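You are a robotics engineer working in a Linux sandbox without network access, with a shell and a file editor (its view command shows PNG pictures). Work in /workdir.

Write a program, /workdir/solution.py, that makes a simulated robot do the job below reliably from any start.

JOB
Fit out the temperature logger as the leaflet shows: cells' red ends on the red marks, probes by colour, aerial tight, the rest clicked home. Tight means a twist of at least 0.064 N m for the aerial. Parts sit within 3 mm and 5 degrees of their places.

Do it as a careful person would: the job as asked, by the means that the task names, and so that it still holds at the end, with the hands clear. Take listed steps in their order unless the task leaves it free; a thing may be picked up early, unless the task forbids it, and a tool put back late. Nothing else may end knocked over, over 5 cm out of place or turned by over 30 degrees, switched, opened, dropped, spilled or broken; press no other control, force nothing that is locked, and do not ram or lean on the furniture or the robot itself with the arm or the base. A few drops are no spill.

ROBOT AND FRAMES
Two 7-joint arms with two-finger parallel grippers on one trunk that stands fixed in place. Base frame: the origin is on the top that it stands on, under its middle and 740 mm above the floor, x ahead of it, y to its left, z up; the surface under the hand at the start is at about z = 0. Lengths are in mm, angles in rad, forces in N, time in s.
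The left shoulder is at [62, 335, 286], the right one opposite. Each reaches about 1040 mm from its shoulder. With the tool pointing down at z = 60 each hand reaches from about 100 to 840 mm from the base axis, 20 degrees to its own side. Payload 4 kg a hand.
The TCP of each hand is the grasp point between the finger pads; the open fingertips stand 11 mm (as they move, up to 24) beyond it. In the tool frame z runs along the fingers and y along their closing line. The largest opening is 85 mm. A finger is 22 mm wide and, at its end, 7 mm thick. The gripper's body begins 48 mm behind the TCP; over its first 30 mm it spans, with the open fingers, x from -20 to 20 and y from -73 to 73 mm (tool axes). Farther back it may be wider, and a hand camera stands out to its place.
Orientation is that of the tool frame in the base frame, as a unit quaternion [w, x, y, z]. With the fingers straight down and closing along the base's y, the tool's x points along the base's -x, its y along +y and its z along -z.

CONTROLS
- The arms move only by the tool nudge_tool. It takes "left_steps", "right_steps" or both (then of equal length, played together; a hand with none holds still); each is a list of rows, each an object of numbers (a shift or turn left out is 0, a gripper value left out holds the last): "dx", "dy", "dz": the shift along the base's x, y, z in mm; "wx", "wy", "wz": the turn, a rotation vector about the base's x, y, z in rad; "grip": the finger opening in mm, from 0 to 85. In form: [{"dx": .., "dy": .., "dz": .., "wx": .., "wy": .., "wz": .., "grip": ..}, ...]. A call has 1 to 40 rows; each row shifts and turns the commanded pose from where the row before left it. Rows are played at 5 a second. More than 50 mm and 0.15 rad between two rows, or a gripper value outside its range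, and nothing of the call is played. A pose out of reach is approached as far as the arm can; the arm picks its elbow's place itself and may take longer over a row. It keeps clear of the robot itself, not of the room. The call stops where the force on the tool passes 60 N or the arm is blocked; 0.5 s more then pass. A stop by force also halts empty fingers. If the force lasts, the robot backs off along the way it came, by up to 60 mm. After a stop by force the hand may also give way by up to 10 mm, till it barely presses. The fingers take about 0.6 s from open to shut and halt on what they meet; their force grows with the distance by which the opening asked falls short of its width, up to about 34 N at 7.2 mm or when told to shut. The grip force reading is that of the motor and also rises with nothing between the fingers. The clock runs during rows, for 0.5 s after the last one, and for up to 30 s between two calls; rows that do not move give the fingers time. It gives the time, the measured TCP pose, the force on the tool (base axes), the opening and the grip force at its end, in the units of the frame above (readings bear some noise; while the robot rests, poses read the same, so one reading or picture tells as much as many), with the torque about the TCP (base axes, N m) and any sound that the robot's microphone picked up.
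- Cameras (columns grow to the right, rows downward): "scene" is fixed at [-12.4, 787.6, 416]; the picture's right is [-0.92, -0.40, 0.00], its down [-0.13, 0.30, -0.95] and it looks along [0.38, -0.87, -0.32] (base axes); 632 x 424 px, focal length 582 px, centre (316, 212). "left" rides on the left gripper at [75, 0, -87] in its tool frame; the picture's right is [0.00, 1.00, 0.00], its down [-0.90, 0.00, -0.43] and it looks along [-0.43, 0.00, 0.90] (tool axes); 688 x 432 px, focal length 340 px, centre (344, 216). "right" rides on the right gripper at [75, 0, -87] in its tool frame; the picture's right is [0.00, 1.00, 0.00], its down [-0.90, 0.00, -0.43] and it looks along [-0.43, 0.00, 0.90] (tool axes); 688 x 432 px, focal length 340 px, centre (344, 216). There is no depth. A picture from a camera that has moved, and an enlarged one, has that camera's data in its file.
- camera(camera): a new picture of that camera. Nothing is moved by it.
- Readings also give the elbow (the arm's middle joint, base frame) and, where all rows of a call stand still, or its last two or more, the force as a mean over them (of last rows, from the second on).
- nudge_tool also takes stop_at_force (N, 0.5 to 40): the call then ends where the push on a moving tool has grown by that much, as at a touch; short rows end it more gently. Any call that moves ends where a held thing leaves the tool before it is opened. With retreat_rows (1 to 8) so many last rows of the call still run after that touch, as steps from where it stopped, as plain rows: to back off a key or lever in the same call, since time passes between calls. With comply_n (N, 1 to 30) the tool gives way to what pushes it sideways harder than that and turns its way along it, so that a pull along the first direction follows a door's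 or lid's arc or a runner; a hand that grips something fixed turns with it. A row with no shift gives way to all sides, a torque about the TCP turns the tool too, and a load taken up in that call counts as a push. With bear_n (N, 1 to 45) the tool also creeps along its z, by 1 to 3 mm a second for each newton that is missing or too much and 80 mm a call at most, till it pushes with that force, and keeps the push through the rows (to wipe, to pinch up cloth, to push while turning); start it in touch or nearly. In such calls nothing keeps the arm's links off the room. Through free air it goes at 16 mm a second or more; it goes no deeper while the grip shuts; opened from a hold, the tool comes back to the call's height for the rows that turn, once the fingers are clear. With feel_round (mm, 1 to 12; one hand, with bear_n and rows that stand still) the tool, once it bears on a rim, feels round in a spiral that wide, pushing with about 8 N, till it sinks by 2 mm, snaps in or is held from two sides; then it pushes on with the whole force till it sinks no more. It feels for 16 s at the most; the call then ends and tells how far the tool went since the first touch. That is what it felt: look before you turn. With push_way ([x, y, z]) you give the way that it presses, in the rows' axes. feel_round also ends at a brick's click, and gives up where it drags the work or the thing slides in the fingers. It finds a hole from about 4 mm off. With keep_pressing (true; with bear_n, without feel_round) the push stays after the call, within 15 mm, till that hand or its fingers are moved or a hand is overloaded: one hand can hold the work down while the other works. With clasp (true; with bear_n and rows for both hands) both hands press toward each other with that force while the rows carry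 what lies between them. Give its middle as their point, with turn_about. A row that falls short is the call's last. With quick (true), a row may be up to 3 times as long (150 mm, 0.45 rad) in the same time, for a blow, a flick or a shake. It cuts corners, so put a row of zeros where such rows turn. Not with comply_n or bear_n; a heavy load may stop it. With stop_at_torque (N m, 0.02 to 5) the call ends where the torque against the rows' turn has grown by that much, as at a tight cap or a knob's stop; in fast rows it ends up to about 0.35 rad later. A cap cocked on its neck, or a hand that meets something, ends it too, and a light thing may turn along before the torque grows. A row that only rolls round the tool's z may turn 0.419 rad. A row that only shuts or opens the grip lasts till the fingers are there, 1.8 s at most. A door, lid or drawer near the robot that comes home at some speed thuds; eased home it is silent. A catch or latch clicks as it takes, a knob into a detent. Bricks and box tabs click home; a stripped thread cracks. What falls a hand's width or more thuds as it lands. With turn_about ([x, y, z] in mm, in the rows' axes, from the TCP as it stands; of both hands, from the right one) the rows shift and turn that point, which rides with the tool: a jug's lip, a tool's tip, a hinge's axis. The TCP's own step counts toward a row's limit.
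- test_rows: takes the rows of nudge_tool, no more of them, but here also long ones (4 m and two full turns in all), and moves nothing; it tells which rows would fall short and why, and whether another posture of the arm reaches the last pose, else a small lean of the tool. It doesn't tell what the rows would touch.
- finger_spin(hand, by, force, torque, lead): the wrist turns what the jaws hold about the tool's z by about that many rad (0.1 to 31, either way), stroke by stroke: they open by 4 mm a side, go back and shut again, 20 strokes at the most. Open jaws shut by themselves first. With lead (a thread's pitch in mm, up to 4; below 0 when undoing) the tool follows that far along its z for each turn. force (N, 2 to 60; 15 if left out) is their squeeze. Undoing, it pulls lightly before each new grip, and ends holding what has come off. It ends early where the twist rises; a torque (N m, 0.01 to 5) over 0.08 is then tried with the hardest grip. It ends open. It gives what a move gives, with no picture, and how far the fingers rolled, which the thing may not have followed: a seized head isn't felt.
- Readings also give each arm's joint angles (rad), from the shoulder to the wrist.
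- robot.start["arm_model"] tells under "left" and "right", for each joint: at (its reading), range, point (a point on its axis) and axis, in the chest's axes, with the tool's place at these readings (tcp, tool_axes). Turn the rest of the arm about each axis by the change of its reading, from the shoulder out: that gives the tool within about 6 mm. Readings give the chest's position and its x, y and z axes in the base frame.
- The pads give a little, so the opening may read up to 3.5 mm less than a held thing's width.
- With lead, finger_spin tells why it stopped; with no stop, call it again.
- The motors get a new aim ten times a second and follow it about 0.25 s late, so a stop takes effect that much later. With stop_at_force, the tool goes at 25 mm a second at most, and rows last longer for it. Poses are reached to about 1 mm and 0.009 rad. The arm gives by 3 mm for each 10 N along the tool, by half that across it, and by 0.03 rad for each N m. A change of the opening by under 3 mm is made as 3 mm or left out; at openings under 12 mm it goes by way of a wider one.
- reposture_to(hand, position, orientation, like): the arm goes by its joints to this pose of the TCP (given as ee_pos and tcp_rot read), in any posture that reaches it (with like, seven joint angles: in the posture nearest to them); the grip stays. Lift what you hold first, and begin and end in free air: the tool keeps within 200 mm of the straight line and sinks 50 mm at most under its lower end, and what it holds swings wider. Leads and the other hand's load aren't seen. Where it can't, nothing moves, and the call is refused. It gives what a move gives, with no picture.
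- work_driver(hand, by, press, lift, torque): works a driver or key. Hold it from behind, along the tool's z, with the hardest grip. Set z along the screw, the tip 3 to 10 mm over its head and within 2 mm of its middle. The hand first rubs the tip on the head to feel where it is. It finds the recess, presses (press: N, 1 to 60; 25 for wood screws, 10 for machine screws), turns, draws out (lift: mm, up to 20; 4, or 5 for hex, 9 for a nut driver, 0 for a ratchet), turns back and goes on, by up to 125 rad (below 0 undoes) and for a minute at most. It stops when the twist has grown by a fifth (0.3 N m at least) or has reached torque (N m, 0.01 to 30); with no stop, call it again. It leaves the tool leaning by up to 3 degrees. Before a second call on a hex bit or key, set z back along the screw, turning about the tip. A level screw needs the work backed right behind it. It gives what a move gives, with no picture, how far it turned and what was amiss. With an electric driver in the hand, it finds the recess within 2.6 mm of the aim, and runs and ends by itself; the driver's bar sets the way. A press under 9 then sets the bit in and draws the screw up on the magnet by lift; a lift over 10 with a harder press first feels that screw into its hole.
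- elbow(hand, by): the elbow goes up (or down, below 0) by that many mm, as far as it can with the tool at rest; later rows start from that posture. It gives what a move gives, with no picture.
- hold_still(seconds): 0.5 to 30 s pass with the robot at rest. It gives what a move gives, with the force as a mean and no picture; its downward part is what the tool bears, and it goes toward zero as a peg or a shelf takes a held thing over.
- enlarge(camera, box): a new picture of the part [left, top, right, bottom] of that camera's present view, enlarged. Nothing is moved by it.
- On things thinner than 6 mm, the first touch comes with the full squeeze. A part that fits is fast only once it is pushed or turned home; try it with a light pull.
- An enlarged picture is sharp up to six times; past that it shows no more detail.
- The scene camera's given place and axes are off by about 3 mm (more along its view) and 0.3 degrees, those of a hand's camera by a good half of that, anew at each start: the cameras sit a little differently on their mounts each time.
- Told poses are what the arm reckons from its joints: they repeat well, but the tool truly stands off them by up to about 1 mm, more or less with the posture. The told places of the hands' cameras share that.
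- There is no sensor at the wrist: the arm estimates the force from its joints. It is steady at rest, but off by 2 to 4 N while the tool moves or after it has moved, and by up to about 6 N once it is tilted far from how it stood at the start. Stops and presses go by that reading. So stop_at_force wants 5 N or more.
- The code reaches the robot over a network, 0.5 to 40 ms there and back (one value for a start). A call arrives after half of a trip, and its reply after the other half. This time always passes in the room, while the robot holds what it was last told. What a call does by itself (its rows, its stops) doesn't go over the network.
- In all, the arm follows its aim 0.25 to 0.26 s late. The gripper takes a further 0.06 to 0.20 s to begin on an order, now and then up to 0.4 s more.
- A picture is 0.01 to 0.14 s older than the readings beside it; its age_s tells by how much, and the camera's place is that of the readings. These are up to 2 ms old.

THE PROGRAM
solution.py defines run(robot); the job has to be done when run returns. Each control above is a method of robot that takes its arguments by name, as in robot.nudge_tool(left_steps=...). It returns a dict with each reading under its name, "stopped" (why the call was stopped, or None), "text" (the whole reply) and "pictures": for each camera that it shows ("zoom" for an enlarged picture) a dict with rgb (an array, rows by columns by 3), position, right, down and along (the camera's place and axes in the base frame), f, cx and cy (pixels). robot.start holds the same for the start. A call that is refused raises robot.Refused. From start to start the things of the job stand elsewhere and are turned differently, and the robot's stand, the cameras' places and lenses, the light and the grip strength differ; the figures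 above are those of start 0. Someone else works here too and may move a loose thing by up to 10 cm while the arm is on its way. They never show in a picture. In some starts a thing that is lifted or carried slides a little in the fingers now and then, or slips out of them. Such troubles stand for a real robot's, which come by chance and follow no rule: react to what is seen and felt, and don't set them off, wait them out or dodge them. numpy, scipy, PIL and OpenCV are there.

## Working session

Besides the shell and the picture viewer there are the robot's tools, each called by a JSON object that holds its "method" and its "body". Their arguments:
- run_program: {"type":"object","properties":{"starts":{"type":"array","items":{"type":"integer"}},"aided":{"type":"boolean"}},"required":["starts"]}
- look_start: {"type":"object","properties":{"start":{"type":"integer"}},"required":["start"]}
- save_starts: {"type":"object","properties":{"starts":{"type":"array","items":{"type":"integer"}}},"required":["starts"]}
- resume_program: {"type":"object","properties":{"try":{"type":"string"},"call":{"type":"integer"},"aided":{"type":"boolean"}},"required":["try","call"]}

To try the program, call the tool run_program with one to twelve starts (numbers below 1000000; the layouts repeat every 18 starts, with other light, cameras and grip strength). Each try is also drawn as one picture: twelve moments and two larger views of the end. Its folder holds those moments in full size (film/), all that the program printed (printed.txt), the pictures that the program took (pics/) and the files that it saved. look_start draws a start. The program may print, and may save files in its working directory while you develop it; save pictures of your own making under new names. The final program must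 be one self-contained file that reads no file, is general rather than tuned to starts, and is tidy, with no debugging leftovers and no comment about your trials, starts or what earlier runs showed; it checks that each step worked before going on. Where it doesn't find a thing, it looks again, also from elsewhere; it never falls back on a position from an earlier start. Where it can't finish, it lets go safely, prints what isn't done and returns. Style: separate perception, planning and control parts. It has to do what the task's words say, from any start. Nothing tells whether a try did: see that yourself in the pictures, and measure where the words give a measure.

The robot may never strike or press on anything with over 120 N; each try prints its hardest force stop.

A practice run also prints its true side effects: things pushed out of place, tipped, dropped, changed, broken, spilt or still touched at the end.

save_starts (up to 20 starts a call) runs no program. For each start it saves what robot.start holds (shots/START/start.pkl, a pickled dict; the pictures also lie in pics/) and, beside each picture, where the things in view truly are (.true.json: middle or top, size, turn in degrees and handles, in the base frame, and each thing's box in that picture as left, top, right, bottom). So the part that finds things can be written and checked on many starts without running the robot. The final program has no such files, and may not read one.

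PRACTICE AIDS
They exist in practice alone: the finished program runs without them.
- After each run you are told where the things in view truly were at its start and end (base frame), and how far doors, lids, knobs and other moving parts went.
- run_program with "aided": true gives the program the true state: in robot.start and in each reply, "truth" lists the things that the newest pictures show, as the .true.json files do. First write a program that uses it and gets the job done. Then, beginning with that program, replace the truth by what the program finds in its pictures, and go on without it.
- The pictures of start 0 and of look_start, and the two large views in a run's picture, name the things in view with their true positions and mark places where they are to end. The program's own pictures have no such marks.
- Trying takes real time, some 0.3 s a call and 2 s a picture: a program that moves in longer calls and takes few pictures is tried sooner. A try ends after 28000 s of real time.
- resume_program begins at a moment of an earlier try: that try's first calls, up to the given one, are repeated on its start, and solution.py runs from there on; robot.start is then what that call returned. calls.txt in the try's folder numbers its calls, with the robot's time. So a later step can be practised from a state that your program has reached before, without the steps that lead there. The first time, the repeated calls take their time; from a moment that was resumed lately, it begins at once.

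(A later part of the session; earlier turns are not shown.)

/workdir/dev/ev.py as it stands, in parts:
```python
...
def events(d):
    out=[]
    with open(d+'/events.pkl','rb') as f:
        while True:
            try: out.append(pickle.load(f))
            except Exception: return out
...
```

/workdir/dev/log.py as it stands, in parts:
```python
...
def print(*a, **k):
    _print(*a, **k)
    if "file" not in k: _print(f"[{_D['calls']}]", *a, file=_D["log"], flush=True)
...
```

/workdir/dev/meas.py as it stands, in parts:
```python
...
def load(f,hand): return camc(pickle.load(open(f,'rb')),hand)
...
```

```bash
cd /workdir && for d in runs/023_start*; do echo $d; grep -E "DROP|LIES" $d/log.txt | cut -c1-200; done; dev/sum.sh 023 | sed 's/[0-9]*:Setback: there is no room[^;]*; //g' | cut -c1-1500
```

```text
runs/023_start90
[122 220s] DROP first cell across 17 30 [340.6 308.7  99.5] [ -41.8 -320.4   -0. ] 
[124 227s] LIES first cell [([310.0, 102.0, 49.0], 22), ([263.0, 113.0, 13.0], 12)] [298.4, -12.1, 99.7] [320.7, -519.4, 380.4] 
[126 231s] LIES first cell [([310.0, 102.0, 49.0], 22), ([263.0, 113.0, 13.0], 12)] [298.4, -12.1, 99.7] [320.7, -519.4, 380.4] 
[338 537s] DROP memory stick across 15 23 [ 365.3 -213.5  139.6] [  98.7 -246.5   -0.5] 
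[340 542s] LIES memory stick [([441.0, -406.0, 23.0], 180)] [319.8, 519.7, 379.6] [464.3, -460.7, 139.0] 
[342 547s] LIES memory stick [([441.0, -406.0, 23.0], 180)] [319.8, 519.7, 379.6] [464.3, -460.7, 139.0] 
[547 832s] DROP aerial across 4 18 [ 350.6 -303.2  100.8] [ 27.8 220.2   0.5] 
[549 836s] LIES aerial [([384.0, -103.0, 54.0], 32)] [319.8, 520.0, 380.7] [376.1, -86.3, 100.3] 
[551 840s] LIES aerial [([386.0, -103.0, 55.0], 33)] [319.8, 520.0, 380.7] [376.1, -86.3, 100.3] 
[826 1379s] DROP red probe lift 1 6 [ 413.6 -239.4   54.6] [ 0.  0. 22.] 
[828 1380s] LIES red probe [([411.0, -240.0, 62.0], 0)] [319.6, 519.0, 378.8] [413.7, -239.5, 77.3] 
[830 1385s] LIES red probe [([411.0, -240.0, 62.0], 0)] [319.6, 519.0, 378.8] [413.7, -239.5, 77.3] 
runs/023_start91
[141 253s] DROP second cell lift 1 6 [234.7 529.   32.1] [ 0.  0. 22.] 
[143 255s] LIES second cell [([232.0, 519.0, 13.0], 40), ([229.0, 120.0, 49.0], 63)] [234.7, 529.2, 54.6] [318.5, -519.1, 379.1] 
[145 259s] LIES second cell [([232.0, 519.0, 13.0], 40), ([229.0, 120.0, 49.0], 63)] [234.7, 529.2, 54.6] [318.5, -519.1, 379.1] 
[223 375s] DROP cover across 6 26 [337.2 423.4 102.8] [-117.8 -329.4    0.8] 
[225 381s] LIES cover [([286.0, 335.0, 34.0], 90)] [219.5, 94.0, 103.0] [318.5, -519.2, 379.1] 
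[227 386s] LIES cover [([286.0, 335.0, 34.0], 90)] [219.5, 94.0, 103.0] [318.5, -519.2, 379.1] 
runs/023_start92
[161 283s] DROP second cell across 13 24 [243.7 416.3 109.1] [ -20.9 -257.2    0.3] 
[163 288s] LIES second cell [([189.0, 202.0, 13.0], 149), ([167.0, 135.0, 49.0], 0)] [222.4, 158.5, 109.3] [320.7, -520.3, 380.1] 
[165 292s] LIES second cell [([189.0, 202.0, 13.0], 149), ([167.0, 135.0, 49.0], 0)] [222.4, 158.5, 109.3] [320.7, -520.3, 380.1] 
[293 520s] DROP cover across 15 22 [330.6 414.3 107. ] [-135.5 -267.7    0.4] 
[295 524s] LIES cover [([221.0, 277.0, 34.0], 102)] [194.3, 146.9, 107.1] [319.6, -520.5, 380.6] 
[297 529s] LIES cover [([221.0, 277.0, 34.0], 102)] [194.3, 146.9, 107.1] [319.6, -520.5, 380.6] 
runs/023_start93
[132 234s] DROP first cell across 14 18 [339.5 290.8 101.8] [ -18.1 -242.6    0.2] 
[134 239s] LIES first cell [([312.0, 56.0, 61.0], 51), ([317.0, 195.0, 23.0], 11)] [321.6, 48.0, 101.6] [319.3, -520.2, 380.4] 
[136 243s] LIES first cell [([312.0, 56.0, 61.0], 51), ([317.0, 195.0, 23.0], 11)] [321.6, 48.0, 101.6] [319.3, -520.2, 380.4] 
[312 474s] DROP display across 19 23 [ 273.6 -172.1  146.1] [ 128.9 -285.4   -0.8] 
[314 480s] LIES display [([436.0, -520.0, 17.0], 90)] [320.8, 519.1, 381.5] [403.1, -458.8, 145.0] 
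[316 484s] LIES display [([436.0, -520.0, 17.0], 90)] [320.8, 519.1, 381.5] [403.1, -458.8, 145.0] 
[476 740s] DROP aerial across 16 32 [ 373.9 -311.2  107.5] [-151.7  397.6    0.3] 
[478 747s] LIES aerial [([216.0, 49.0, 43.0], 94)] [319.9, 521.0, 381.3] [222.7, 79.6, 107.6] 
[480 751s] LIES aerial [([111.0, 258.0, 7.0], 94)] [319.9, 521.0, 381.3] [222.7, 79.6, 107.6] 
runs/023_start94
[161 286s] DROP first cell lift 1 6 [335.1 394.9  31.2] [ 0.  0. 22.] 
[163 288s] LIES first cell [([334.0, 391.0, 13.0], 47), ([334.0, 296.0, 23.0], 0)] [335.0, 394.4, 53.9] [320.0, -519.8, 380.3] 
[165 292s] LIES first cell [([334.0, 391.0, 13.0], 47), ([334.0, 296.0, 23.0], 0)] [335.0, 394.4, 53.9] [320.0, -519.8, 380.3] 
[281 445s] DROP cover across 7 22 [418.6 300.9 101.8] [-135.3 -262.6    1.8] 
[283 450s] LIES cover [([355.0, 182.0, 23.0], 6)] [283.2, 39.0, 103.8] [320.0, -519.9, 380.3] 
[285 454s] LIES cover [([355.0, 182.0, 23.0], 6)] [283.2, 39.0, 103.8] [320.0, -519.9, 380.3] 
[512 808s] DROP aerial lift 1 6 [ 367.1 -321.3   50. ] [ 0.  0. 22.] 
[514 810s] LIES aerial [([368.0, -323.0, 59.0], 2)] [318.9, 520.9, 378.8] [366.6, -321.7, 71.4] 
[516 814s] LIES aerial [([368.0, -323.0, 58.0], 2)] [318.9, 520.9, 378.8] [366.6, -321.7, 71.4] 
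[583 1014s] DROP purple probe across 8 22 [ 423.2 -296.3  142.3] [-121.5  240.5   -0.2] 
[585 1019s] LIES purple probe [([374.0, -110.0, 8.0], 90)] [318.8, 521.0, 378.8] [302.2, -55.8, 141.7] 
[587 1024s] LIES purple probe [([374.0, -110.0, 8.0], 90)] [318.8, 521.0, 378.8] [302.2, -55.8, 141.7] 
runs/023_start95
[101 190s] DROP first cell across 5 26 [269.6 348.7 100.3] [  75.8 -247.9    1.2] 
[103 195s] LIES first cell [([280.0, 276.0, 23.0], 23), ([312.0, 244.0, 23.0], 0)] [346.5, 101.0, 102.2] [320.1, -520.5, 380.1] 
[105 200s] LIES first cell [([280.0, 276.0, 23.0], 23), ([312.0, 244.0, 23.0], 0)] [346.5, 101.0, 102.2] [320.1, -520.5, 380.1] 
[253 432s] DROP cover across 4 20 [365.9 315.4 104.4] [ -16.  -246.     0.6] 
[255 437s] LIES cover [([418.0, 259.0, 21.0], 17)] [349.3, 69.4, 105.7] [320.1, -520.5, 380.1] 
[257 441s] LIES cover [([418.0, 259.0, 21.0], 17)] [349.3, 69.4, 105.7] [320.1, -520.5, 380.1] 
[498 846s] DROP aerial across 11 30 [ 303.1 -260.6  102.7] [-53.6 404.    0.4] 
[500 850s] LIES aerial [([270.0, -76.0, 26.0], 65)] [267.2, 6.5, 101.9] [319.2, -519.4, 379.9] 
[502 855s] LIES aerial [([270.0, -76.0, 26.0], 65)] [267.2, 6.5, 101.9] [319.2, -519.4, 379.9] 
[661 1181s] DROP green probe across 10 18 [ 350.6 -151.2  109.8] [-91.1 203.2  -0.1] 
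[663 1185s] LIES green probe [([283.0, 28.0, 44.0], 90)] [320.3, 520.8, 380.2] [259.5, 52.0, 109.5] 
[665 1190s] LIES green probe [([283.0, 28.0, 44.0], 90)] [320.3, 520.8, 380.2] [259.5, 52.0, 109.5] 
90 126:Setback: the first cell slipped out of the fingers.; 275:no way right True ; 339:reply nudge_tool thud None {} ; 342:Setback: the memory stick slipped out of the fingers.; 360:miss find memory stick 0.06; 369:miss find memory stick None None None False <3v>  #69None; 389:miss find memory stick 0.06; 409:miss find memory stick 0.08; 409:Setback: the memory stick is not to be seen.; 418:miss find memory stick 0.23; 427:miss find memory stick 0.19; 551:Setback: the aerial has slid in the fingers.; 599:aerial(49,45) cost3.32; spin-17.80/2.33; spinT0.73/1.93; 836:red probe(11,11) SLID; 843:red probe(11,11) touch16.2; 845:felt[1.5, 1.0, 3.2] clicks1
91 145:Setback: the second cell slipped out of the fingers.; 174:no way left True [; 227:Setback: the cover slipped out of the fingers.; 236:miss find cover 0.03; 347:Not fitted: cover, display, memory stick, aerial, purple probe, green 
92 165:Setback: the second cell slipped out of the fingers.; 174:miss track display 0.39; 174:miss find display 0.39; 174:miss find display 0.32; 297:Setback: the cover slipped out of the fingers.; 407:Not fitted: cover, display, memory stick, aerial, purple probe, green 
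93 109:miss find battery board 0.14; 136:Setback: the first cell slipped out of the fingers.; 313:reply nudge_tool thud None {} ; 316:Setback: the display slipped out of the fingers.; 334:display(56,34) cost4.17; 480:Setback: the aerial slipped out of the fingers.; 592:Not fitted: aerial, purple probe, green probe, yellow probe, red probe
94 99:miss find display 0.28; 108:miss find display 0.25; 165:Setback: the first cell slipped out of the fingers.; 285:Setback: the cover slipped out of the fingers.; 294:miss track display 0.30; 456:memory stick(45,45) cost3.37; 457:no way right True ; 483:memory stick(45,45) touch10.2; 485:felt[0.9, -1.8, 0.2] clicks1; 496:misfit memory stick 0.71 0.61 0.05 True ; 516:Setback: the aerial has slid in the fingers.; 542:aerial(0,0) SLID; spin-15.18/0.40; spinT3.53/5.40; 587:Setback: the purple probe slipped out of the fingers.; 638:purple probe(45,45) cost3.35; 662:purple probe(45,45) touch10.9; 664:felt[-0.1, -0.1, 4.5] clicks0; 754:yellow probe(0,0) touch11.9; 756:felt[-0.2, 0.2, 0.3] clicks1
95 105:Setback: the first cell slipped out of the fingers.; 257:Setback: the cover slipped out of the fingers.; 370:no way right True ; 383:miss track memory stick 0.05; 383:Setback: the memory stick is no longer where it was.; 403:miss track memory stick 0.02; 403:Setback: the memory stick is no longer where it was.; 440:no way right True ; 485:aerial(0,0) cost3.03; 502:Setback: the aerial slipped out of the fingers.; spin-17.98/1.65; spinT0.84/1.85; 665:Setback: the green probe slipped out of the fingers.; 670:no way right True ; 673:no way right True ; 676:no way right True ; 676:Setback: the right arm has no way to its goal.; 680:no way right True ; 683:no way right True ; 686:no way right True ; 686:Setback: the right arm has no way to its goal.;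 687:no way right True ; 690:no way right True ; 693:no way right True ; 693:Setback: the right arm has no way to its goal.; 777:Not fitted: green probe, yellow probe, red probe.
```

```bash
cd /workdir && for s in 91 92 93 95; do echo == $s; grep -E "find (cover|aerial|green)" runs/023_start$s/log.txt | tail -3 | cut -c1-150; done; python3 - <<'E'
import cv2,numpy as np,glob
ims=[]
for s,n in ((91,'cover'),(92,'cover'),(93,'aerial'),(95,'green_probe')):
    f=sorted(glob.glob(f'/workdir/runs/023_start{s}/o*_find_{n}.jpg'))[-1]; ims.append(cv2.imread(f))
cv2.imwrite('/tmp/v.png',cv2.resize(np.vstack(ims),None,fx=.75,fy=.75,interpolation=cv2.INTER_AREA))
E
grep -E "display|case" runs/023_start93/log.txt | cut -c1-170 | sed -n 1,60p
```

```text
== 91
[326 612s] find cover [286.3 335.9  34. ] tilt90 0.47 True <3v> ERR[ 0.3  0.9 -0. ] #65
[335 637s] find cover [286.3 335.4  33.3] tilt90 0.45 True <3v> ERR[ 0.3  0.4 -0.7] #66
[344 665s] find cover [286.8 335.5  33.9] tilt90 0.67 True <3v> ERR[ 0.8  0.5 -0.1] #68
== 92
[387 718s] find cover [221.1 276.3  34.2] tilt79 0.56 True <3v> ERR[ 0.1 -0.7  0.2] #64
[396 741s] find cover [221.  276.2  34.2] tilt79 0.56 True <3v> ERR[ 0.  -0.8  0.2] #65
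[405 764s] find cover [220.6 276.3  34.2] tilt78 0.54 True <3v> ERR[-0.4 -0.7  0.2] #66
== 93
[572 893s] find aerial [110.8 257.5   9.4] tilt90 0.61 True <3v> ERR[-0.2 -0.5  2.4] #107
[581 907s] find aerial [110.9 257.5   9.1] tilt90 0.59 True <3v> ERR[-0.1 -0.5  2.1] #108
[590 918s] find aerial [111.1 257.3   9.1] tilt90 0.61 True <3v> ERR[ 0.1 -0.7  2.1] #109
== 95
[757 1370s] find green probe [281.6  29.6  45.9] tilt90 0.50 True <3v> ERR[-1.4  1.6  1.9] #127
[766 1388s] find green probe [281.8  29.2  45.5] tilt90 0.49 True <3v> ERR[-1.2  1.2  1.5] #129
[775 1411s] find green probe [281.8  29.1  45. ] tilt90 0.46 True <3v> ERR[-1.2  1.1  1. ] #131
[21 34s] find case [278.3  11.6  29.9] tilt0 0.58 True <6v> ERR[-1.7 -0.8] #1
[39 73s] calibrate case [278.2  11.1  29.9] tilt0 0.69 [-0.3  0.8  0.9] <6v> ERR[-1.8 -1.3] #3
[59 103s] calibrate case [278.   12.1  29.9] tilt0 0.64 [-0.1  1.3 -0.9] <6v> ERR[-2.  -0.3] #4
[68 141s] find display [ 279.5 -186.4   18.6] tilt101 0.56 True <3v> ERR[ 1.5 -2.4  1.6] #22
[89 171s] track display [ 278.2 -185.3   19.3] tilt90 0.46 True <5v> ERR[ 0.2 -1.3  2.3] #33
[109 198s] track display [ 278.4 -184.9   19.3] tilt90 0.51 True <4v> ERR[ 0.4 -0.9  2.3] #45
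[145 251s] track display [ 278.2 -185.7   19.2] tilt90 0.59 True <2v> ERR[ 0.2 -1.7  2.2] #51
[154 262s] track case [278.2  11.2  29.9] tilt0 0.63 True <3v> ERR[-1.7 -1.2] #54
[174 293s] track case [278.   11.1  30. ] tilt0 0.68 True <2v> ERR[-2.  -1.2] #58
[192 313s] track case [278.3  11.   29.8] tilt0 0.66 True <3v> ERR[-1.7 -1.3] #59
[220 349s] track case [277.9  10.8  29.9] tilt0 0.72 True <2v> ERR[-2.  -1.5] #64
[237 368s] track case [278.2  11.   29.7] tilt0 0.63 True <3v> ERR[-1.8 -1.4] #65
[263 403s] track case [278.2  10.8  29.8] tilt0 0.72 True <2v> ERR[-1.8 -1.6] #71
[283 427s] track case [278.   11.1  29.6] tilt0 0.68 True <3v> ERR[-2.  -1.2] #72
[294 442s] find display [ 278.1 -183.8   18.3] tilt90 0.57 True <3v> ERR[0.1 0.2 1.3] #74
[294 442s] misfit display 141.82 -23.33 2.04 False 
[294 442s] move display right w54 cost 1.15 (0.26,0.19) lean 34,27 gaps 66,66 to [ 401.4 -458.6    8.5] 
[297 455s] track display [ 277.2 -182.9   18.3] tilt90 0.43 True <1v> ERR[-0.8  1.1  1.3] #75
[308 469s] pick at display [-0.3 -0.3 -0.2]r[-0.1 -0.   0. ] [1.1, 1.8, 1.4] 
[312 474s] DROP display across 19 23 [ 273.6 -172.1  146.1] [ 128.9 -285.4   -0.8] 
[314 480s] LIES display [([436.0, -520.0, 17.0], 90)] [320.8, 519.1, 381.5] [403.1, -458.8, 145.0] 
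[316 484s] LIES display [([436.0, -520.0, 17.0], 90)] [320.8, 519.1, 381.5] [403.1, -458.8, 145.0] 
[316] Setback: the display slipped out of the fingers.
[325 492s] find display [ 436.9 -521.7   18.4] tilt90 0.50 True <3v> ERR[ 0.9 -1.7  1.4] #76
[334 502s] find display [ 436.4 -521.3   18.6] tilt90 0.59 True <3v> ERR[ 0.4 -1.3  1.6] #77
[334 502s] misfit display 500.53 -23.04 1.96 False 
[334 502s] move display right w54 cost 4.17 (0.98,0.77) lean 56,34 gaps 66,66 to [290.6 -42.5  37.6] 
[338 520s] track display [ 436.4 -519.    18.6] tilt90 0.76 True <1v> ERR[0.4 1.  1.6] #78
[344 528s] pick at display [0.4 0.5 0.6]r[0.1 0.2 0. ] [1.7, 2.7, 1.9] 
[353 546s] in hand display firm [-0.7  0.2 -0.4] ry0.0 0.27 ERR[-2.1 -0.6  2.3] slid [6.6 0.3 9.9] ry0.0 0.20 ERR[ -2.5  -0.5 -10.3]  #79
[353 546s] track case [276.6  11.4  29.2] tilt0 0.56 True <2v> ERR[-3.4 -0.9] #80
[374 570s] track case [278.7  12.   29.5] tilt0 0.72 True <3v> ERR[-1.2 -0.3] #81
[374 570s] track display [291.5 -41.3  42.2] tilt0 0.81 True <3v> ERR[0.5 0.7 2.2] #82
[374 570s] misfit display 0.45 0.64 0.00 True 
[433 671s] track case [276.9  10.8  29.5] tilt0 0.49 True <2v> ERR[-3.1 -1.5] #89
[454 695s] track case [278.3  11.1  29.7] tilt0 0.65 True <3v> ERR[-1.6 -1.2] #90
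```

View /tmp/v.png

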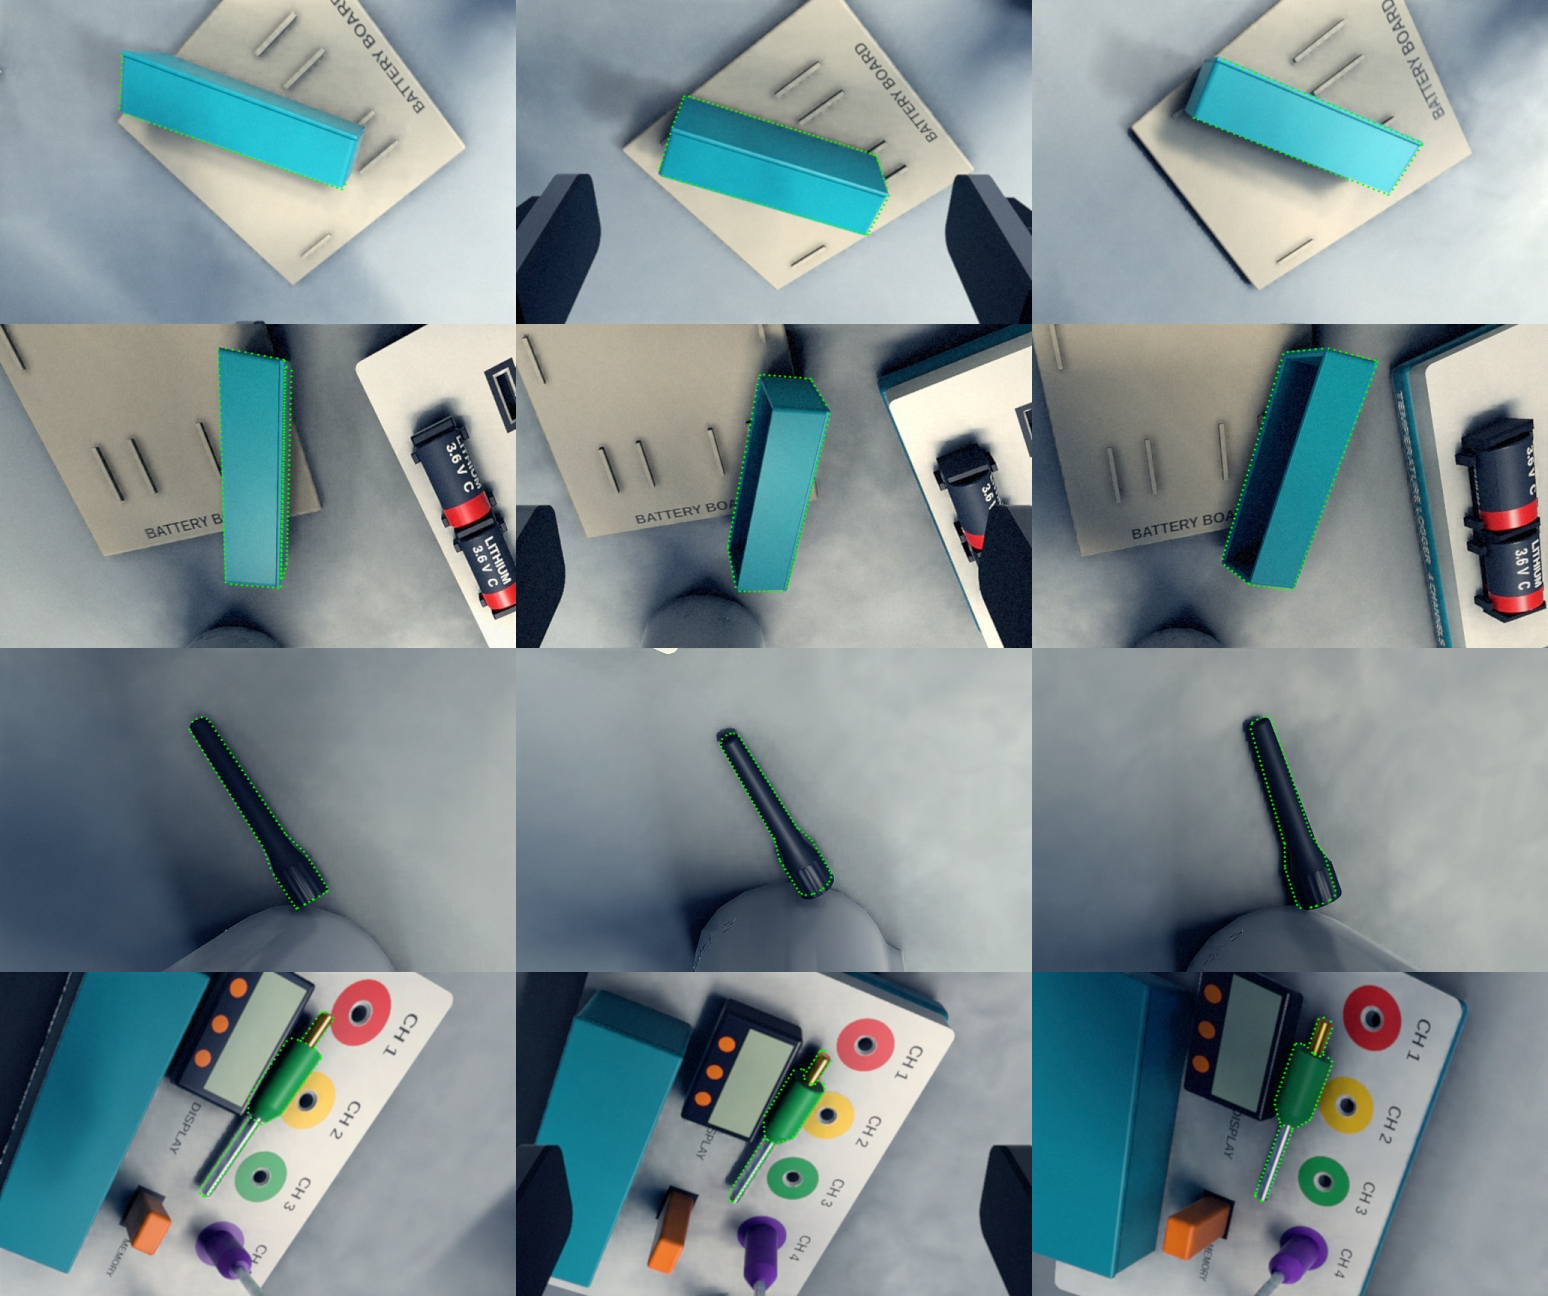

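```bash
cd /workdir && sed -n '/^\[454/,$p' runs/023_start93/log.txt | cut -c1-170 | head -50; python3 - <<'E'
import pickle
for s in (93,95):
  f=open(f'/workdir/runs/023_start{s}/events.pkl','rb'); last={}
  while True:
    try: e=pickle.load(f)
    except Exception: break
    for n in ('logger case','battery board','display module','probe board'):
        t=e['truth'].get(n)
        if t:
            v=(t[0]['centre'],t[0]['yaw'])
            if n not in last or max(abs(a-b) for a,b in zip(v[0],last[n][0]))>1: print(s,e['views'][-1]['call'],n,v); last[n]=v
E
awk '$1>=455' runs/023_start93/trace.txt | grep -v -E "test_rows|enlarge|camera" | cut -c1-200 | head -60
```

```text
[454 695s] track case [278.3  11.1  29.7] tilt0 0.65 True <3v> ERR[-1.6 -1.2] #90
[454 695s] track memory stick [275.9  40.8  49.5] tilt0 0.63 True <3v> ERR[-0.1 -0.2  1.5] #91
[454 695s] misfit memory stick 0.41 0.37 0.02 True 
[465 711s] find aerial [ 373.7 -311.5   55.4] tilt0 0.73 True <3v> ERR[ 0.7 -0.5  2.4] #92
[465 711s] track purple probe [ 419.9 -269.4   57.7] tilt0 0.52 True <3v> ERR[ 0.9 -0.4  2.7] #93
[465 711s] track yellow probe [ 428.  -306.7   57.9] tilt0 0.52 True <3v> ERR[ 1.  -0.7  2.9] #94
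[465 711s] track red probe [ 411.8 -232.2   57.7] tilt0 0.56 True <2v> ERR[ 0.8 -0.2  2.7] #95
[465 711s] track probe board [ 359.1 -263.3   14.5] tilt0 0.47 True <3v> ERR[ 0.1 -0.3] #96
[465 711s] misfit aerial 425.77 -28.19 0.00 False 
[465 711s] move aerial right w17 cost 2.49 (0.00,0.00) lean 0,0 gaps 29,29 to [222.2  86.4  41.1] 
[469 726s] track aerial [ 373.8 -310.8   55.4] tilt0 0.78 True <1v> ERR[0.8 0.2 2.4] #97
[472 736s] pick at aerial [ 0.   0.3 -0.3]r[-0.2  0.1  0. ] [0.3, 1.2, 1.5] 
[473 737s] gripped 14.40 17 
[476 740s] DROP aerial across 16 32 [ 373.9 -311.2  107.5] [-151.7  397.6    0.3] 
[477 747s] reply nudge_tool None stopped in row 30 (right hand): the held thing left the tool; the commanded pose is now the measured one {} 
[478 747s] LIES aerial [([216.0, 49.0, 43.0], 94)] [319.9, 521.0, 381.3] [222.7, 79.6, 107.6] 
[480 751s] LIES aerial [([111.0, 258.0, 7.0], 94)] [319.9, 521.0, 381.3] [222.7, 79.6, 107.6] 
[480] Setback: the aerial slipped out of the fingers.
[491 770s] find aerial [121.5 261.9  23.7] tilt90 0.47 True <3v> ERR[10.5  3.9 16.7] #98
[500 783s] find aerial [110.5 257.8   9.4] tilt90 0.58 True <3v> ERR[-0.5 -0.2  2.4] #99
[500 783s] misfit aerial 204.56 -74.23 1.57 False 
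[500] Setback: there is no room to take hold of the aerial.
[509 801s] find aerial [110.8 257.6   9. ] tilt90 0.61 True <3v> ERR[-0.2 -0.4  2. ] #100
[509 801s] misfit aerial 204.18 -74.64 1.57 False 
[509] Setback: there is no room to take hold of the aerial.
[518 812s] find aerial [110.8 257.6   8.8] tilt90 0.61 True <3v> ERR[-0.2 -0.4  1.8] #101
[518 812s] misfit aerial 204.25 -74.79 1.57 False 
[518] Setback: there is no room to take hold of the aerial.
[527 825s] find aerial [110.9 257.7   8.7] tilt90 0.61 True <3v> ERR[-0.1 -0.3  1.7] #102
[527 825s] misfit aerial 204.21 -74.94 1.57 False 
[527] Setback: there is no room to take hold of the aerial.
[536 837s] find aerial [110.8 257.7   8.7] tilt90 0.61 True <3v> ERR[-0.2 -0.3  1.7] #103
[536 837s] misfit aerial 204.25 -74.96 1.57 False 
[536] Setback: there is no room to take hold of the aerial.
[545 851s] find aerial [110.6 257.6   9.1] tilt90 0.60 True <3v> ERR[-0.4 -0.4  2.1] #104
[545 851s] misfit aerial 204.29 -74.48 1.57 False 
[545] Setback: there is no room to take hold of the aerial.
[554 864s] find aerial [111.  257.4   9.2] tilt90 0.60 True <3v> ERR[ 0.  -0.6  2.2] #105
[554 864s] misfit aerial 203.95 -74.45 1.57 False 
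[554] Setback: there is no room to take hold of the aerial.
[563 880s] find aerial [110.8 257.5   9.5] tilt90 0.60 True <3v> ERR[-0.2 -0.5  2.5] #106
[563 880s] misfit aerial 204.12 -74.11 1.57 False 
[563] Setback: there is no room to take hold of the aerial.
[572 893s] find aerial [110.8 257.5   9.4] tilt90 0.61 True <3v> ERR[-0.2 -0.5  2.4] #107
[572 893s] misfit aerial 204.15 -74.24 1.57 False 
[572] Setback: there is no room to take hold of the aerial.
[581 907s] find aerial [110.9 257.5   9.1] tilt90 0.59 True <3v> ERR[-0.1 -0.5  2.1] #108
[581 907s] misfit aerial 204.11 -74.56 1.57 False 
[581] Setback: there is no room to take hold of the aerial.
[590 918s] find aerial [111.1 257.3   9.1] tilt90 0.61 True <3v> ERR[ 0.1 -0.7  2.1] #109
93 21 logger case ([278.0, 12.0, 29.0], 100.0)
93 21 battery board ([368.0, 250.0, 7.0], -102.0)
93 21 display module ([278.0, -184.0, 17.0], 16.0)
93 21 probe board ([359.0, -263.0, 13.0], -78.0)
93 325 display module ([436.0, -520.0, 17.0], 176.0)
93 353 display module ([293.0, -42.0, 65.0], 101.0)
93 374 display module ([291.0, -42.0, 40.0], 100.0)
93 491 logger case ([269.0, 99.0, 29.0], 93.0)
93 491 battery board ([378.0, 282.0, 7.0], -105.0)
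93 491 display module ([275.0, 45.0, 42.0], 91.0)
95 22 logger case ([302.0, 64.0, 29.0], 96.0)
95 22 battery board ([314.0, 327.0, 7.0], -69.0)
95 22 display module ([225.0, -187.0, 22.0], -84.0)
95 22 probe board ([297.0, -212.0, 13.0], -87.0)
95 338 display module ([310.0, 9.0, 65.0], 96.0)
95 360 display module ([311.0, 10.0, 40.0], 96.0)
456 703.5 nudge_tool left 35 [-36.  517.1 223.7] [85.0]  -> [319.9, 521.2, 381.3] F [1.6, -0.2, 0.8] T [-0.07, 0.34, 0.1] gap 85.1  
458 707.2 nudge_tool right 13 [ -29.8  257.5 -189.6] [85.0]  -> [289.1, -262.6, 189.6] F [0.2, -0.9, 0.6] T [0.04, -0.02, 0.21] gap 85.1  
461 709.2 nudge_tool right 7 [  84.1 -117.     0.1] [85.0]  -> [373.8, -380.0, 190.4] F [-0.6, 0.9, -0.7] T [-0.4, -0.02, 0.14] gap 85.1  
464 711.1 nudge_tool right 7 [ 83.3 117.3  -0.7] [85.0]  -> [457.4, -262.4, 189.1] F [0.6, -1.0, 0.4] T [0.11, 0.02, 0.17] gap 85.1  
467 725.4 nudge_tool right 38 [-83.7 -49.  -49.3] [29.0]  -> [374.6, -312.1, 139.6] F [-0.3, 0.0, -0.1] T [0.0, -0.08, -0.02] gap 28.9  
468 726.5 nudge_tool right 3 [-0.9  0.7 -3.5]   -> [373.7, -312.2, 136.0] F [0.6, 0.4, 1.1] T [-0.15, 0.04, 0.08] gap 28.9  
470 727.8 nudge_tool right 3 [0.1 1.4 0.1]   -> [373.5, -310.5, 135.9] F [0.6, 0.3, 0.9] T [-0.1, -0.05, 0.04] gap 28.9  
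471 735.1 nudge_tool right 34 [  0.3  -0.3 -82. ]  {'stop_at_force': 7.0} -> [373.7, -310.5, 53.3] F [0.7, -0.1, -0.1] T [-0.14, 0.17, 0.15] gap 28.9  
472 736.0 nudge_tool right 2 [ 0.1 -0.3 -1.4]  {'stop_at_force': 7.0} -> [373.8, -310.5, 52.2] F [0.3, 1.2, 1.5] T [-0.33, 0.11, 0.15] gap 28.9  
473 737.3 nudge_tool right 3 [0 0 0] [0.0]  -> [373.8, -310.6, 52.0] F [0.5, 0.9, 1.0] T [-0.28, 0.13, 0.11] gap 14.4  
474 739.0 nudge_tool right 6 [ 0.  0. 22.]   -> [373.7, -310.3, 74.1] F [-0.5, -0.1, 0.0] T [-0.18, -0.07, -0.04] gap 14.4  
476 740.5 nudge_tool right 4 [ 0.   0.  33.7]   -> [373.9, -311.2, 107.5] F [1.2, -0.5, -0.1] T [-0.08, 0.18, 0.06] gap 14.4  
477 746.8 nudge_tool right 32 [-151.7  397.6    0.3] [22.0, 0.0]  -> [222.7, 79.6, 107.6] F [0.5, -0.8, -0.9] T [0.03, 0.09, 0.03] gap 0.0  stopped in row 30 (right hand): the held thing left the tool
479 751.3 hold_still None     -> None F None T None gap None  
482 759.6 nudge_tool right 38 [  97.3 -599.6  272.4] [85.0]  -> [319.6, -521.5, 381.0] F [-0.3, 1.7, -0.2] T [-0.33, 0.05, -0.05] gap 85.1  
484 765.0 nudge_tool left 22 [-226.2 -406.4 -128.3] [85.0]  -> [94.2, 114.5, 252.6] F [1.8, -2.0, -0.2] T [0.19, 0.38, 0.06] gap 85.1  
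487 767.6 nudge_tool left 10 [201.5  91.5   0.4] [85.0]  -> [296.3, 205.3, 252.8] F [0.2, 0.1, 1.7] T [-0.29, 0.24, 0.06] gap 85.1  
490 770.1 nudge_tool left 10 [  21.2 -219.9    0.2] [85.0]  -> [316.0, -15.1, 252.7] F [1.2, 0.7, 0.4] T [-0.28, 0.28, 0.02] gap 85.1  
493 776.7 nudge_tool left 15 [-293.9  158.6   84.7] [85.0]  -> [22.8, 143.9, 337.6] F [1.2, -0.7, 0.3] T [0.05, 0.23, -0.04] gap 85.1  
496 779.4 nudge_tool left 11 [259.3  25.3  -0.2] [85.0]  -> [281.9, 169.1, 336.7] F [0.7, -1.2, 0.9] T [0.04, 0.31, 0.01] gap 85.1  
499 783.2 nudge_tool left 16 [-107.6  238.2    0.7] [85.0]  -> [173.8, 407.2, 338.1] F [1.1, -0.3, 1.0] T [0.05, 0.28, 0.02] gap 85.1  
502 795.6 nudge_tool left 14 [ 55.1 -49.9 -15. ] [85.0]  -> [229.1, 357.2, 322.8] F [0.9, -0.7, 0.8] T [0.02, 0.19, -0.04] gap 85.1  
505 798.4 nudge_tool left 11 [ -25.9 -260.     0.3] [85.0]  -> [202.9, 97.1, 323.0] F [1.4, 0.9, 1.0] T [-0.21, 0.29, -0.01] gap 85.1  
508 801.2 nudge_tool left 11 [-237.7  107.9    0.1] [85.0]  -> [-34.7, 205.9, 323.3] F [1.6, 0.1, 0.4] T [-0.13, 0.18, 0.15] gap 85.1  
511 806.2 nudge_tool left 3 [ 0.2 -1.1 -0.6] [85.0]  -> [-34.4, 204.0, 322.9] F [0.1, -0.7, 0.9] T [-0.03, 0.1, -0.06] gap 85.1  
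514 809.0 nudge_tool left 11 [ 238.  -107.    -0.2] [85.0]  -> [203.7, 97.1, 322.4] F [0.6, -0.1, 1.8] T [-0.16, 0.15, 0.04] gap 85.1  
517 811.7 nudge_tool left 11 [ 25.6 259.9   0.3] [85.0]  -> [228.5, 357.2, 322.0] F [0.5, -0.7, 1.2] T [-0.13, 0.05, -0.03] gap 85.1  
520 819.5 nudge_tool left 3 [ 0.7 -0.1  0.5] [85.0]  -> [229.3, 357.2, 323.2] F [0.3, -0.5, 1.6] T [-0.11, 0.01, 0.03] gap 85.1  
523 822.3 nudge_tool left 11 [ -25.8 -260.2   -0.7] [85.0]  -> [202.9, 96.7, 322.6] F [2.4, -0.3, 1.6] T [-0.16, 0.4, 0.07] gap 85.1  
526 825.0 nudge_tool left 11 [-237.4  108.1   -0.1] [85.0]  -> [-35.0, 205.3, 322.1] F [1.2, -0.4, 0.5] T [-0.05, 0.14, -0.06] gap 85.1  
529 831.3 nudge_tool left 3 [ 0.6 -0.5  0.3] [85.0]  -> [-34.6, 204.2, 322.3] F [0.2, -0.3, 0.8] T [-0.02, 0.06, -0.08] gap 85.1  
532 834.1 nudge_tool left 11 [ 238.2 -107.1    0.1] [85.0]  -> [204.9, 97.5, 321.9] F [0.2, -1.2, 1.3] T [0.02, -0.01, -0.13] gap 85.1  
535 836.8 nudge_tool left 11 [ 24.4 259.6   0.5] [85.0]  -> [228.1, 356.5, 322.9] F [0.0, -1.6, 1.3] T [-0.01, 0.03, -0.12] gap 85.1  
538 845.4 nudge_tool left 3 [ 1.1  0.6 -0.6] [85.0]  -> [229.8, 357.5, 323.1] F [0.7, -0.3, 1.3] T [-0.19, 0.08, -0.01] gap 85.1  
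541 848.2 nudge_tool left 11 [ -26.2 -260.4   -0.8] [85.0]  -> [203.7, 96.9, 322.3] F [1.2, 1.8, 1.2] T [-0.27, 0.28, 0.13] gap 85.1  
544 850.9 nudge_tool left 11 [-238.2  107.9    0. ] [85.0]  -> [-34.7, 205.6, 321.9] F [1.7, 0.2, 0.5] T [-0.13, 0.31, 0.02] gap 85.1  
547 858.6 nudge_tool left 3 [ 0.  -0.8  0.9] [85.0]  -> [-34.3, 204.4, 323.0] F [2.6, 1.0, 1.2] T [-0.17, 0.39, -0.05] gap 85.1  
550 861.4 nudge_tool left 11 [ 237.7 -107.4   -0.2] [85.0]  -> [203.0, 97.3, 322.9] F [0.9, -0.3, 0.3] T [-0.11, 0.22, 0.15] gap 85.1  
553 864.1 nudge_tool left 11 [ 26.  259.7  -0.1] [85.0]  -> [228.9, 357.6, 322.7] F [0.9, -1.5, -0.1] T [0.13, 0.08, 0.06] gap 85.1  
556 874.3 nudge_tool left 3 [ 0.5 -0.7  0.2] [85.0]  -> [229.1, 356.3, 322.7] F [0.9, -0.5, 0.9] T [-0.14, 0.17, -0.08] gap 85.1  
559 877.1 nudge_tool left 11 [ -25.4 -259.5    0.2] [85.0]  -> [204.6, 97.0, 323.2] F [0.7, 0.0, 0.3] T [-0.06, 0.24, -0.06] gap 85.1  
562 879.8 nudge_tool left 11 [-238.9  107.6   -0.3] [85.0]  -> [-34.4, 205.3, 323.3] F [1.9, 0.5, 1.5] T [-0.28, 0.29, -0.06] gap 85.1  
565 887.6 nudge_tool left 3 [-0.1 -0.6 -0.1] [85.0]  -> [-34.3, 205.2, 323.3] F [1.9, 0.2, 1.4] T [-0.23, 0.29, -0.05] gap 85.1  
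568 890.4 nudge_tool left 11 [ 237.9 -108.3   -0.1] [85.0]  -> [203.7, 97.2, 322.8] F [0.5, -0.6, 0.6] T [-0.07, 0.04, 0.06] gap 85.1  
571 893.1 nudge_tool left 11 [ 25.5 259.8   0.4] [85.0]  -> [227.5, 357.0, 322.5] F [0.4, -0.6, -0.1] T [-0.12, 0.1, 0.07] gap 85.1  
574 901.5 nudge_tool left 3 [ 1.7 -0.   0.6] [85.0]  -> [230.3, 356.5, 323.8] F [0.5, -2.1, 0.0] T [0.15, 0.22, 0.03] gap 85.1  
577 904.3 nudge_tool left 11 [ -26.8 -259.6   -0.7] [85.0]  -> [203.1, 97.6, 322.9] F [0.9, -0.7, 0.8] T [0.04, 0.34, 0.0] gap 85.1  
580 907.0 nudge_tool left 11 [-237.6  107.1    0.2] [85.0]  -> [-34.7, 205.3, 322.2] F [1.3, -0.8, -0.3] T [-0.15, 0.29, -0.09] gap 85.1  
583 912.7 nudge_tool left 3 [ 0.3 -0.6  0.5] [85.0]  -> [-34.1, 204.1, 323.3] F [1.7, 0.2, 0.7] T [-0.3, 0.36, -0.1] gap 85.1  
586 915.5 nudge_tool left 11 [ 237.7 -107.2   -0.6] [85.0]  -> [203.8, 97.1, 322.5] F [0.5, -1.0, 0.2] T [-0.02, 0.27, -0.03] gap 85.1  
589 918.2 nudge_tool left 11 [ 25.5 259.9   0.2] [85.0]  -> [228.6, 357.1, 321.9] F [0.7, -1.4, 0.0] T [0.07, 0.09, -0.08] gap 85.1  
592 927.8 nudge_tool left 23 [ 91.4 162.9  58.1] [85.0]  -> [321.1, 520.8, 381.3] F [-0.4, -0.7, 0.8] T [-0.05, -0.03, -0.17] gap 85.1  
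```

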